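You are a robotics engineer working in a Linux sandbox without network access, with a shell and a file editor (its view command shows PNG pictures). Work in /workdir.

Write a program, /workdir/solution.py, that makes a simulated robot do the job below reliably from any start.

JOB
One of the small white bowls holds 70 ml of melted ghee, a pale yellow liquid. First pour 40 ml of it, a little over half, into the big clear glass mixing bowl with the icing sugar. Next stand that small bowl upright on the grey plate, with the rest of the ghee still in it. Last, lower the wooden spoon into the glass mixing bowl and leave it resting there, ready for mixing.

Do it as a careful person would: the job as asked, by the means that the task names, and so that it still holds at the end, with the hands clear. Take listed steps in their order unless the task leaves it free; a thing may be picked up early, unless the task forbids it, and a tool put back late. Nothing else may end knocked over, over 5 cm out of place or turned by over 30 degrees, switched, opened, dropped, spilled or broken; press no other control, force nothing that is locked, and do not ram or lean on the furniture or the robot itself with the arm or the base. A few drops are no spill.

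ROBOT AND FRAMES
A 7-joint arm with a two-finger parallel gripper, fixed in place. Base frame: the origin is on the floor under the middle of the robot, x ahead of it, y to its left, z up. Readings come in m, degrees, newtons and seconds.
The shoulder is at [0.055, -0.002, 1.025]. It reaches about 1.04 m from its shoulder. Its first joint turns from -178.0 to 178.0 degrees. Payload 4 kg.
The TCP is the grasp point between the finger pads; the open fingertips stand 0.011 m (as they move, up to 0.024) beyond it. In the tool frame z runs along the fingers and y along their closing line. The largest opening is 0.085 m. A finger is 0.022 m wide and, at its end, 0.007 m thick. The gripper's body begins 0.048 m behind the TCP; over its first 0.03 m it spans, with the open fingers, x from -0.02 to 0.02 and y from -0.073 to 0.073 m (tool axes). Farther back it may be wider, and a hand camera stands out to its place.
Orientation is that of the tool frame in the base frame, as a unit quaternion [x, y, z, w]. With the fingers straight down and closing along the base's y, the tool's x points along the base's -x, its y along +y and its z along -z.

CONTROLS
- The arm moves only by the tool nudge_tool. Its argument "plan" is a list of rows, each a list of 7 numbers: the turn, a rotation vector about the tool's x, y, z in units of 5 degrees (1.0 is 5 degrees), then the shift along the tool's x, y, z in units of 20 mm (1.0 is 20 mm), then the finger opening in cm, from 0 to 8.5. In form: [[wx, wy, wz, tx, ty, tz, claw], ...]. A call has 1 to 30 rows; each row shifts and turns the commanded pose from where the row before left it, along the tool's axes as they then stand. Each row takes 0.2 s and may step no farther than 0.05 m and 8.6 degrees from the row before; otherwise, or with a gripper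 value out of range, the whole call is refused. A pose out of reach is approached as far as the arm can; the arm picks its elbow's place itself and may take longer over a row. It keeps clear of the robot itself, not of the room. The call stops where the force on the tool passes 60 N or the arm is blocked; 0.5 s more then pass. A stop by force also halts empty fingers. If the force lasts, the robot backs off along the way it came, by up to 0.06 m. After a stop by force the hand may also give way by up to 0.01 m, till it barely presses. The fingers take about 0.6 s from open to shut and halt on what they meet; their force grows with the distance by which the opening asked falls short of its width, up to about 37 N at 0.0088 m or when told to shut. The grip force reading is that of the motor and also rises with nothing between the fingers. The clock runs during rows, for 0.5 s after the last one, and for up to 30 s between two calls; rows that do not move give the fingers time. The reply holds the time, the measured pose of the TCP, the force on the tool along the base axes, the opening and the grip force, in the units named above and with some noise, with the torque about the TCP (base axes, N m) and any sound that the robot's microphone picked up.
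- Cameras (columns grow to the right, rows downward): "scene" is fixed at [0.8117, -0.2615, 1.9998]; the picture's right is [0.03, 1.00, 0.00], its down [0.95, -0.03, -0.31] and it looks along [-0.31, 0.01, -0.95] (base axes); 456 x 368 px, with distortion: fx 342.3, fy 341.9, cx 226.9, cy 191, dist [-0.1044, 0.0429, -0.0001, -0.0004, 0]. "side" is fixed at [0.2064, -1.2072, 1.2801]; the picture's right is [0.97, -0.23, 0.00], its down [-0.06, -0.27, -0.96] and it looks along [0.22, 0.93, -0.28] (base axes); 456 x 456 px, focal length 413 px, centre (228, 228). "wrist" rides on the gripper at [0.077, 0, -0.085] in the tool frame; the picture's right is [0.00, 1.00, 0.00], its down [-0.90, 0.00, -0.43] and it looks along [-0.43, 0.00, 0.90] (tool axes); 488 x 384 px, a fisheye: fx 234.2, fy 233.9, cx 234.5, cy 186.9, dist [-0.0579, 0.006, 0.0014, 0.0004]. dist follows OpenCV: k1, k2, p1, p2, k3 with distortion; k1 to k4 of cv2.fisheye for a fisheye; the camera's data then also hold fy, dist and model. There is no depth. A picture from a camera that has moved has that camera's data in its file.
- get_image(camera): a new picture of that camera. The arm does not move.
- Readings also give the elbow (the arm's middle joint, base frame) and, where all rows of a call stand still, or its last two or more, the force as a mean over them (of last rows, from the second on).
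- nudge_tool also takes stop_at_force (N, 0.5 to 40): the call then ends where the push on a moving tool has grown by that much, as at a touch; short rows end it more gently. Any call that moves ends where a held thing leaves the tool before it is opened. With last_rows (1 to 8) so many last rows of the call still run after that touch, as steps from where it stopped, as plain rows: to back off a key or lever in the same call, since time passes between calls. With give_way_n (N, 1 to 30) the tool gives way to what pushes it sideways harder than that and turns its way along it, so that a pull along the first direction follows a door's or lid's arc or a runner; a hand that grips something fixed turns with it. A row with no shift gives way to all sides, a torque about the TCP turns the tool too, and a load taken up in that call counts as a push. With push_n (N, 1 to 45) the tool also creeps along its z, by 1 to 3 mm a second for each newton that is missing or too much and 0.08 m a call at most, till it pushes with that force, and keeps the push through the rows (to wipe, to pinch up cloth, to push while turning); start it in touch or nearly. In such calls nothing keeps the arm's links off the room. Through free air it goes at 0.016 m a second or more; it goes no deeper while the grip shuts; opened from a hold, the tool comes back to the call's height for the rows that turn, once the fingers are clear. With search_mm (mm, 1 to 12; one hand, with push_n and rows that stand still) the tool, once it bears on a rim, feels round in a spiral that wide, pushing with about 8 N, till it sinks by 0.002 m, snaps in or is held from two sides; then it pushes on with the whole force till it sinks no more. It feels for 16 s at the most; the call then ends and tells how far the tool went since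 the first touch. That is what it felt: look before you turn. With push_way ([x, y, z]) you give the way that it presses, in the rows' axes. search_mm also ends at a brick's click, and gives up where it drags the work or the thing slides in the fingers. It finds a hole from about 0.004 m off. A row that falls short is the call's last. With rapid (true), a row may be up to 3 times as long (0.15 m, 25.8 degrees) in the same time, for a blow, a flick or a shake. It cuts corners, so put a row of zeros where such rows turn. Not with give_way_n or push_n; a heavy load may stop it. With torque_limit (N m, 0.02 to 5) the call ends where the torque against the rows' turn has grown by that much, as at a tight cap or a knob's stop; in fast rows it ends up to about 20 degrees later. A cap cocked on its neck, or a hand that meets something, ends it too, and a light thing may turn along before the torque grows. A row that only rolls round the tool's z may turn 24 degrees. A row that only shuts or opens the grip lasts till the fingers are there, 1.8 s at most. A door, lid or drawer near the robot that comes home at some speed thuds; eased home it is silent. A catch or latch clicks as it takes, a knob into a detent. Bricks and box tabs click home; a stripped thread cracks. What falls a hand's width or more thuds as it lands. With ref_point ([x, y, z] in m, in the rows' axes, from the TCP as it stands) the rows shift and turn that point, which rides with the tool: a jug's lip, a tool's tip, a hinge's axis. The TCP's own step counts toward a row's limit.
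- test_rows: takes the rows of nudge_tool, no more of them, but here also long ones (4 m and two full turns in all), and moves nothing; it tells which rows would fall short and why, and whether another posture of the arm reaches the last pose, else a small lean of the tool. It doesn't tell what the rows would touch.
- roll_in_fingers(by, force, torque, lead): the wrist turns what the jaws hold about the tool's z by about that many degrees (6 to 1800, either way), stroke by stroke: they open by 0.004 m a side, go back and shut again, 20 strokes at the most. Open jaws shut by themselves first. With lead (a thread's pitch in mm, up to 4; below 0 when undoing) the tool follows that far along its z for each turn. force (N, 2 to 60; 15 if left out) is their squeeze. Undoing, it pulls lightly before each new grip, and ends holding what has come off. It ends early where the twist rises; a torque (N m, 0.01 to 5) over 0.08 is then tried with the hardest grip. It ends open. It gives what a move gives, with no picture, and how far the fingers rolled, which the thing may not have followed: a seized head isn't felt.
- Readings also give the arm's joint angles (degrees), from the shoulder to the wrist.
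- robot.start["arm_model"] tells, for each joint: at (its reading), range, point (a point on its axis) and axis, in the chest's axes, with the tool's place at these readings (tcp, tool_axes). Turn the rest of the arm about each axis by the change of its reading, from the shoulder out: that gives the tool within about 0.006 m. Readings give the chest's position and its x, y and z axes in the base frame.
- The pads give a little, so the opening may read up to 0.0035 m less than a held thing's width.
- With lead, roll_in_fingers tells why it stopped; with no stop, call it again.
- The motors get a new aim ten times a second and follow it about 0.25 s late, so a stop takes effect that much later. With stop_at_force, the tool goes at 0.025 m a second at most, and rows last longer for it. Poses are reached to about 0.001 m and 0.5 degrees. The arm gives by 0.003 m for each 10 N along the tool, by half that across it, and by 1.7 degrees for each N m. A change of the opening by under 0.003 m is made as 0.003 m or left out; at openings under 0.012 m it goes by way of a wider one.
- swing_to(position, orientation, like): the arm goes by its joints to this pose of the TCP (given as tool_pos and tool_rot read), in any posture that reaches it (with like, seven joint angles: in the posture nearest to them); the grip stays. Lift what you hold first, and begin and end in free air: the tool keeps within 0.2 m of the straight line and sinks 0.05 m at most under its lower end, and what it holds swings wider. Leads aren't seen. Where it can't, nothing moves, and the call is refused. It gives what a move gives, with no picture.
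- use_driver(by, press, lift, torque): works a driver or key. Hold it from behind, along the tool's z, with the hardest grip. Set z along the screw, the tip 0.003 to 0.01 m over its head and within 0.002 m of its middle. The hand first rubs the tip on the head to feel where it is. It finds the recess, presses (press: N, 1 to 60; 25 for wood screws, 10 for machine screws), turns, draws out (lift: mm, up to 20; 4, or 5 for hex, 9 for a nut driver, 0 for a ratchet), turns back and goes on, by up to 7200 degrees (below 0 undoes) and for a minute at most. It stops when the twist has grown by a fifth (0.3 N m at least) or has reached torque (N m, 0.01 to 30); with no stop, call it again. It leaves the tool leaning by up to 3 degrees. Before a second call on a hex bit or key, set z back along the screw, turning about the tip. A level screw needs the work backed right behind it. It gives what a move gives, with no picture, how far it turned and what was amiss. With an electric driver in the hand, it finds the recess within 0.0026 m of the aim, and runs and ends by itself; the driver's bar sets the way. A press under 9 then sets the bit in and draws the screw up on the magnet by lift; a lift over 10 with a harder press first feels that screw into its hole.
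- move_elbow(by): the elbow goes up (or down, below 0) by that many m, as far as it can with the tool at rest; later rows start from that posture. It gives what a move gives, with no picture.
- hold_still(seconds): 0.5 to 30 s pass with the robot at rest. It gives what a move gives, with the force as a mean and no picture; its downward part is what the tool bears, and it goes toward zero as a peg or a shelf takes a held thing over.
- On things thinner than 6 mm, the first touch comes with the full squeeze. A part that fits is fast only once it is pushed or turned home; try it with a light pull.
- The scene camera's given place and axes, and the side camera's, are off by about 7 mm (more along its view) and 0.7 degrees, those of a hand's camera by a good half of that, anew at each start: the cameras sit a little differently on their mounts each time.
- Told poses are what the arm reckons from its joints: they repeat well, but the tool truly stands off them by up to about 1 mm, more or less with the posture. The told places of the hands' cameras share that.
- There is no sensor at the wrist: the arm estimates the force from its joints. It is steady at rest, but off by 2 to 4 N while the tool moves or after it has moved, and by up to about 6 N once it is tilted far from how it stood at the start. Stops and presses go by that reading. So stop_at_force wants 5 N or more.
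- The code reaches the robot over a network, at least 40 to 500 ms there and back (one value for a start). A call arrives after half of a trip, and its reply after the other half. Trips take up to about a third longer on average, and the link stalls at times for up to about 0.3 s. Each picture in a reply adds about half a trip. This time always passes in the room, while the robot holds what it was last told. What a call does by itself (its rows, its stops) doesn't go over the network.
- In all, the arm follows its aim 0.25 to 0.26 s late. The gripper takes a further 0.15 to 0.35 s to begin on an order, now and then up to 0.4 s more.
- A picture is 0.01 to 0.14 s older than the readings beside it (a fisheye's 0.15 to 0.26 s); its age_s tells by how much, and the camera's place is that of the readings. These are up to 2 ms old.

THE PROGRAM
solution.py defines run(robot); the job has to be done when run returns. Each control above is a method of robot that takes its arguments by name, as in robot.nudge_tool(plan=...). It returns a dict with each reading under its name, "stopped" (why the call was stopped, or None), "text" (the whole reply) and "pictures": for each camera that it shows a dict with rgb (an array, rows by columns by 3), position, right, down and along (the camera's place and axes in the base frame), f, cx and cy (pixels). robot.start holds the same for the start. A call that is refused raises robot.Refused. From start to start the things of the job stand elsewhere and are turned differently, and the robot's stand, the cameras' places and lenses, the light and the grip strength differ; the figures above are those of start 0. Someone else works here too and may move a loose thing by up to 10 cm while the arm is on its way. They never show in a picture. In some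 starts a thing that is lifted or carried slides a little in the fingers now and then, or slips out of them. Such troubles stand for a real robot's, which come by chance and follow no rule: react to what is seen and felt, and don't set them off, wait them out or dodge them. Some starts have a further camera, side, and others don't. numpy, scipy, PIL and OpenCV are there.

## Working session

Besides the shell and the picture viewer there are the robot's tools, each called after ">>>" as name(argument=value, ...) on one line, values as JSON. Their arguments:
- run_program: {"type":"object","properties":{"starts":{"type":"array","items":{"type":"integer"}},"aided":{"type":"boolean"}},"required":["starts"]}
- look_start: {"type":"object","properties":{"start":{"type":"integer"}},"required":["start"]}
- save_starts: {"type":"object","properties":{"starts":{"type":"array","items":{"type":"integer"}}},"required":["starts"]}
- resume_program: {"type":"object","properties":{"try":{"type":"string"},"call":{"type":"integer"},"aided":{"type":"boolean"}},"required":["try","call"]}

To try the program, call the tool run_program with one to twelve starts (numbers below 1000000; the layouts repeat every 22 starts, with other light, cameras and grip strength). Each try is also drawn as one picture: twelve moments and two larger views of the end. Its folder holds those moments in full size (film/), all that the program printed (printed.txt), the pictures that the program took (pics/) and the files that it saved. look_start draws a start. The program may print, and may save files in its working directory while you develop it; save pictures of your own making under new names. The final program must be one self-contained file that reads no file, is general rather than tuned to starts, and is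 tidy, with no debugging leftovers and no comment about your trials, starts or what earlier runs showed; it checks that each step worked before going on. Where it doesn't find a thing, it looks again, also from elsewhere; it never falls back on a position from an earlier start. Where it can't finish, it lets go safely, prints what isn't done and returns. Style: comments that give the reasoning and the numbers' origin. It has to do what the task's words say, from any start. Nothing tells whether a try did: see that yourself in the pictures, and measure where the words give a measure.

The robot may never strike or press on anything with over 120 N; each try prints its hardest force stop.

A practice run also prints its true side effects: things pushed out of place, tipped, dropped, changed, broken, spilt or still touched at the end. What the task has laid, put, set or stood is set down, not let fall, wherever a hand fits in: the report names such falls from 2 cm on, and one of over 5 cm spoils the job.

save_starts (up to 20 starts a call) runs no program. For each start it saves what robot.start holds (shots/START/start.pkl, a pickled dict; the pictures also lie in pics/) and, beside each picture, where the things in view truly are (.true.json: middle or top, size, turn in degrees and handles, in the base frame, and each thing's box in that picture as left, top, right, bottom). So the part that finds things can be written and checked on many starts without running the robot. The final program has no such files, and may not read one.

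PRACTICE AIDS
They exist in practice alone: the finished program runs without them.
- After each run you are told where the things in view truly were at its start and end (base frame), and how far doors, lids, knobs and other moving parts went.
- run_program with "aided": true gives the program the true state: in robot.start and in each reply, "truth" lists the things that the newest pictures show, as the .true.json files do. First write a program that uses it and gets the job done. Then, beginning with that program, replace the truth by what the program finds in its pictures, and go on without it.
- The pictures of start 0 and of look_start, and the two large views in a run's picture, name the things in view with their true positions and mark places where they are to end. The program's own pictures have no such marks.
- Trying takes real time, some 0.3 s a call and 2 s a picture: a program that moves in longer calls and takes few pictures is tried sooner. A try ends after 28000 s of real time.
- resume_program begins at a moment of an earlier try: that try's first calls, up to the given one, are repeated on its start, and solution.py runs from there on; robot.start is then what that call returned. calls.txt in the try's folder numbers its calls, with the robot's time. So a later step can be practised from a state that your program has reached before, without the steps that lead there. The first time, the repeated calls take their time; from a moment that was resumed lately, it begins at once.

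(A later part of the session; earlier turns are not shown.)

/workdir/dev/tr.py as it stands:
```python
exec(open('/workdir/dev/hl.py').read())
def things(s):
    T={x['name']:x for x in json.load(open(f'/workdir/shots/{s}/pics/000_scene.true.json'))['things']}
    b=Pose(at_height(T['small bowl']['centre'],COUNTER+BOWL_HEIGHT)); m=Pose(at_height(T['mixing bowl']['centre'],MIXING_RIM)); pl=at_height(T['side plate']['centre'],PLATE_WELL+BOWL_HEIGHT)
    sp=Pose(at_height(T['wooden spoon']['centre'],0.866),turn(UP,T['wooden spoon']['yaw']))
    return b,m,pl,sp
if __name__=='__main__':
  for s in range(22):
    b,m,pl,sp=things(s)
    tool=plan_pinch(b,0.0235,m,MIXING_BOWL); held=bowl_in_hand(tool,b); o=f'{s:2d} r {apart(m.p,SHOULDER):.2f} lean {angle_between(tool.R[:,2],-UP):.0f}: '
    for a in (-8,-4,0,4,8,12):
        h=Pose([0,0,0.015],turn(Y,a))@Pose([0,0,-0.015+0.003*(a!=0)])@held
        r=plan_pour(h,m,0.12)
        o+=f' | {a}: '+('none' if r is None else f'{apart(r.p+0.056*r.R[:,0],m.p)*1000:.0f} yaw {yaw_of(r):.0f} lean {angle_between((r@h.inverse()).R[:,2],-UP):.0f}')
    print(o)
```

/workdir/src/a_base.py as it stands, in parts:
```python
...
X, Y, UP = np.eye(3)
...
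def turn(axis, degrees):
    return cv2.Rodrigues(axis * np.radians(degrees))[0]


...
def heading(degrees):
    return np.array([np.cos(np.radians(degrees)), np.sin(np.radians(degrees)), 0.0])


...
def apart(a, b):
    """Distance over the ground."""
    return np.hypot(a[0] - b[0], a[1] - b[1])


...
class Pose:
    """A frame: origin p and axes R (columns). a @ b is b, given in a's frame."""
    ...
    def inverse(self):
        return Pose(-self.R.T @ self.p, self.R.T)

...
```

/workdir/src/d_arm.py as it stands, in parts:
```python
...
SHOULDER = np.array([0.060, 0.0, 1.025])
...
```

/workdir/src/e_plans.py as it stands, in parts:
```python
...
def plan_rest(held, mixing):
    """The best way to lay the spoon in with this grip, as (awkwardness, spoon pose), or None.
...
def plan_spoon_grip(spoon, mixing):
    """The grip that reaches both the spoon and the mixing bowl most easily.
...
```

View /workdir/view/a.png

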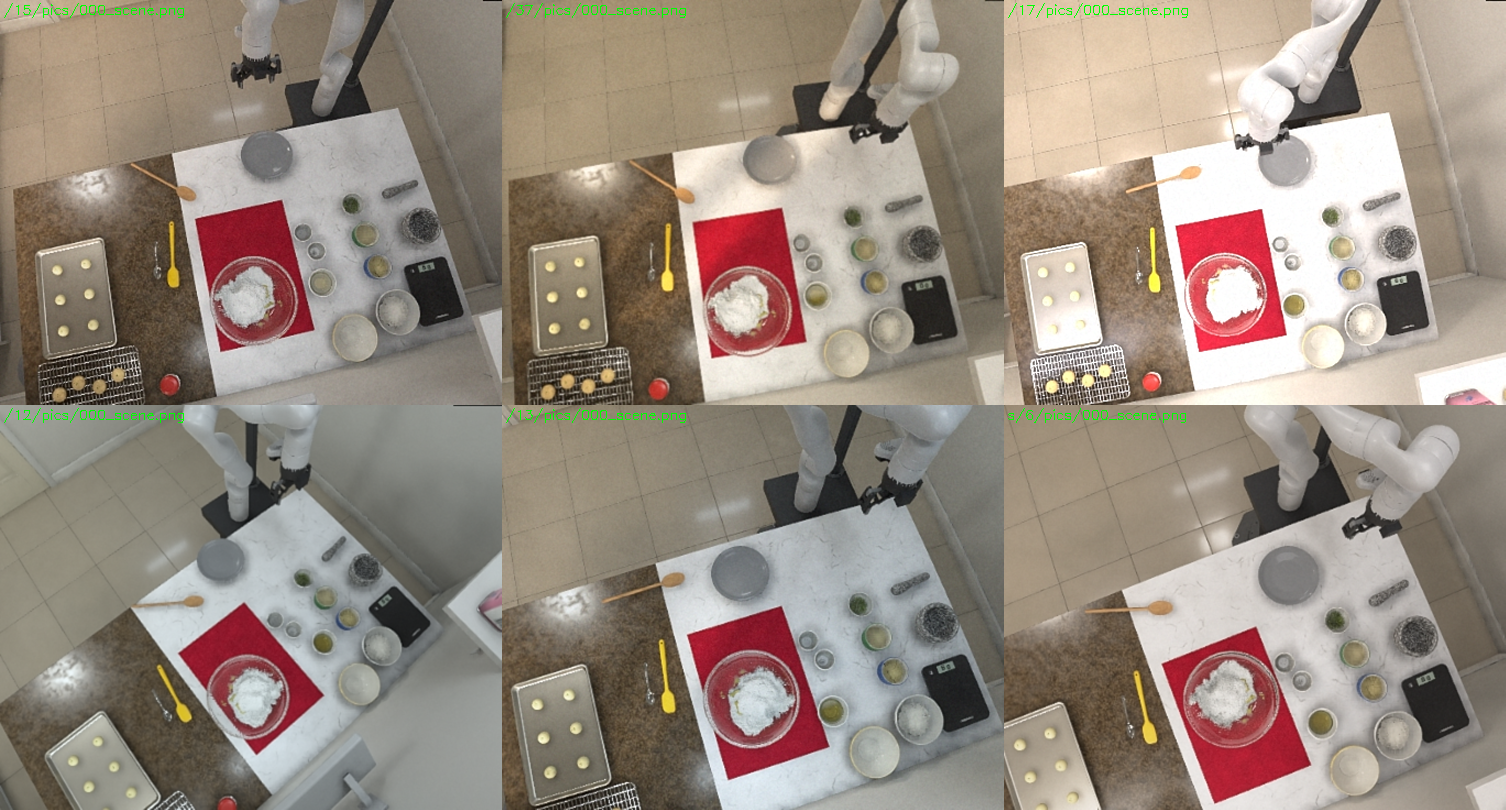

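```bash
cd /workdir; cat > dev/tf.py <<'E'
exec(open('/workdir/dev/tr.py').read().split("if __name__")[0])
import itertools
for W in (0.712,0.722,0.729):
    WRIST_FARTHEST=W
    for s in (15,17,13,6,12,16):
        b,m,pl,sp0=things(s); rng=np.random.default_rng(s); o=''
        for k in range(9):
            sp=sp0 if k==0 else Pose(sp0.p+0.08*heading(45*k),turn(UP,rng.uniform(-10,10))@sp0.R)
            try:
                tool=plan_spoon_grip(sp,m); held=tool.inverse()@sp; aw,rest,side,roll=plan_rest(held,m); g=held.inverse()
                o+=f" | {g.p[0]*1000:.0f},{np.degrees(np.arcsin(g.R[0,2])):.0f},{'F' if g.R[0,0]<0 else ''},{side},{roll}"
            except Trouble as e: o+=f' | NONE r{apart(sp.p,SHOULDER):.2f}'
        print(W,s,o,flush=True)
E
time python3 dev/tf.py
```

```text
0.712 15  | NONE r0.76 | -6,-35,F,60,20 | -31,-15,,90,40 | -31,-15,,90,40 | -6,-35,F,60,20 | NONE r0.80 | NONE r0.84 | NONE r0.84 | NONE r0.79
0.712 17  | -12,-10,,75,30 | -12,-10,,75,30 | -35,0,,105,40 | -12,-10,,75,30 | -12,-10,,75,30 | -30,-20,F,75,30 | -8,-25,F,75,30 | -8,-25,F,75,30 | -30,-20,F,75,30
0.712 13  | -31,-15,,75,20 | -32,-10,,105,30 | -28,-25,,60,10 | -34,-5,F,105,30 | -12,-10,,75,20 | -10,-20,,60,10 | -8,-25,F,75,20 | -8,-25,F,75,20 | -48,-25,,75,20
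0.712 6  | -12,-10,,90,20 | -14,-5,,105,20 | -35,0,,105,20 | -35,0,,105,20 | -32,-10,,105,20 | -30,-20,,90,20 | -8,-25,F,90,20 | -8,-25,F,90,20 | -10,-20,,75,10
0.712 12  | -36,5,,90,40 | -36,5,,90,40 | -36,5,,90,40 | -38,10,,105,40 | -36,5,,90,40 | -36,5,,90,40 | -14,-5,,90,40 | -14,-5,,90,40 | -38,10,,105,40
0.712 16  | -43,30,,150,10 | -43,30,,150,10 | -43,30,,150,10 | -43,30,,150,10 | -43,30,,150,10 | -43,30,,150,10 | -43,30,,150,10 | -43,30,,150,10 | -43,30,,150,10
0.722 15  | -6,-35,F,60,20 | -8,-25,F,75,30 | -12,-10,,75,30 | -12,-10,,75,30 | -7,-30,F,75,30 | NONE r0.80 | NONE r0.84 | NONE r0.84 | NONE r0.79
0.722 17  | -12,-10,,75,30 | -14,-5,,75,30 | -35,0,,105,40 | -12,-10,,75,30 | -14,-5,,75,30 | -50,-20,,75,30 | -28,-25,F,75,30 | -28,-25,F,75,30 | -68,-25,,75,30
0.722 13  | -12,-10,,105,30 | -14,-5,,105,30 | -28,-25,,60,10 | -34,-5,F,105,30 | -32,-10,,105,30 | -48,-25,,75,20 | -8,-25,F,75,20 | -8,-25,F,75,20 | -30,-20,,75,20
0.722 6  | -12,-10,,105,20 | -34,-5,,105,20 | -55,0,,120,20 | -55,0,,120,20 | -14,-5,,105,20 | -11,-15,,105,20 | -47,-30,,60,0 | -47,-30,,60,0 | -11,-15,,105,20
0.722 12  | -35,0,,105,40 | -36,5,,105,40 | -36,5,,105,40 | -38,10,,105,40 | -35,0,,105,40 | -35,0,,105,40 | -15,0,,105,40 | -15,0,,105,40 | -35,0,,105,40
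0.722 16  | -38,10,,120,20 | -38,10,,120,20 | -38,10,,120,20 | -38,10,,120,20 | -38,10,,120,20 | -38,10,,120,20 | -44,35,,150,10 | -40,20,,135,20 | -38,10,,120,20
0.729 15  | -26,-35,F,75,30 | -10,-20,F,75,30 | -32,-10,,75,30 | -32,-10,,75,30 | -27,-30,F,75,30 | NONE r0.80 | NONE r0.84 | NONE r0.84 | NONE r0.79
0.729 17  | -32,-10,,75,30 | -34,-5,,75,30 | -34,-5,,75,30 | -12,-10,,75,30 | -12,-10,,75,30 | -11,-15,,60,20 | -10,-20,F,75,30 | -10,-20,F,75,30 | -11,-15,,60,20
0.729 13  | -12,-10,,90,20 | -14,-5,,90,20 | -34,-5,F,90,20 | -34,-5,F,90,20 | -14,-5,,90,20 | -30,-20,,75,20 | -28,-25,F,75,20 | -28,-25,,60,10 | -11,-15,,75,20
0.729 6  | -32,-10,,90,10 | -34,-5,,105,20 | -34,-5,,105,20 | -34,-5,,105,20 | -32,-10,,90,10 | -30,-20,,90,10 | -28,-25,,75,10 | -28,-25,,75,10 | -30,-20,,90,10
0.729 12  | -14,-5,,75,30 | -36,5,,105,40 | -36,5,,105,40 | -38,10,,105,40 | -35,0,,105,40 | -32,-10,,75,30 | -32,-10,,75,30 | -32,-10,,75,30 | -32,-10,,75,30
0.729 16  | -38,10,,120,20 | -38,10,,120,20 | -38,10,,120,20 | -38,10,,120,20 | -38,10,,120,20 | -38,10,,120,20 | -40,20,,120,20 | -39,15,,120,20 | -38,10,,120,20
real	1m1.252s
user	1m1.290s
sys	0m0.076s
```

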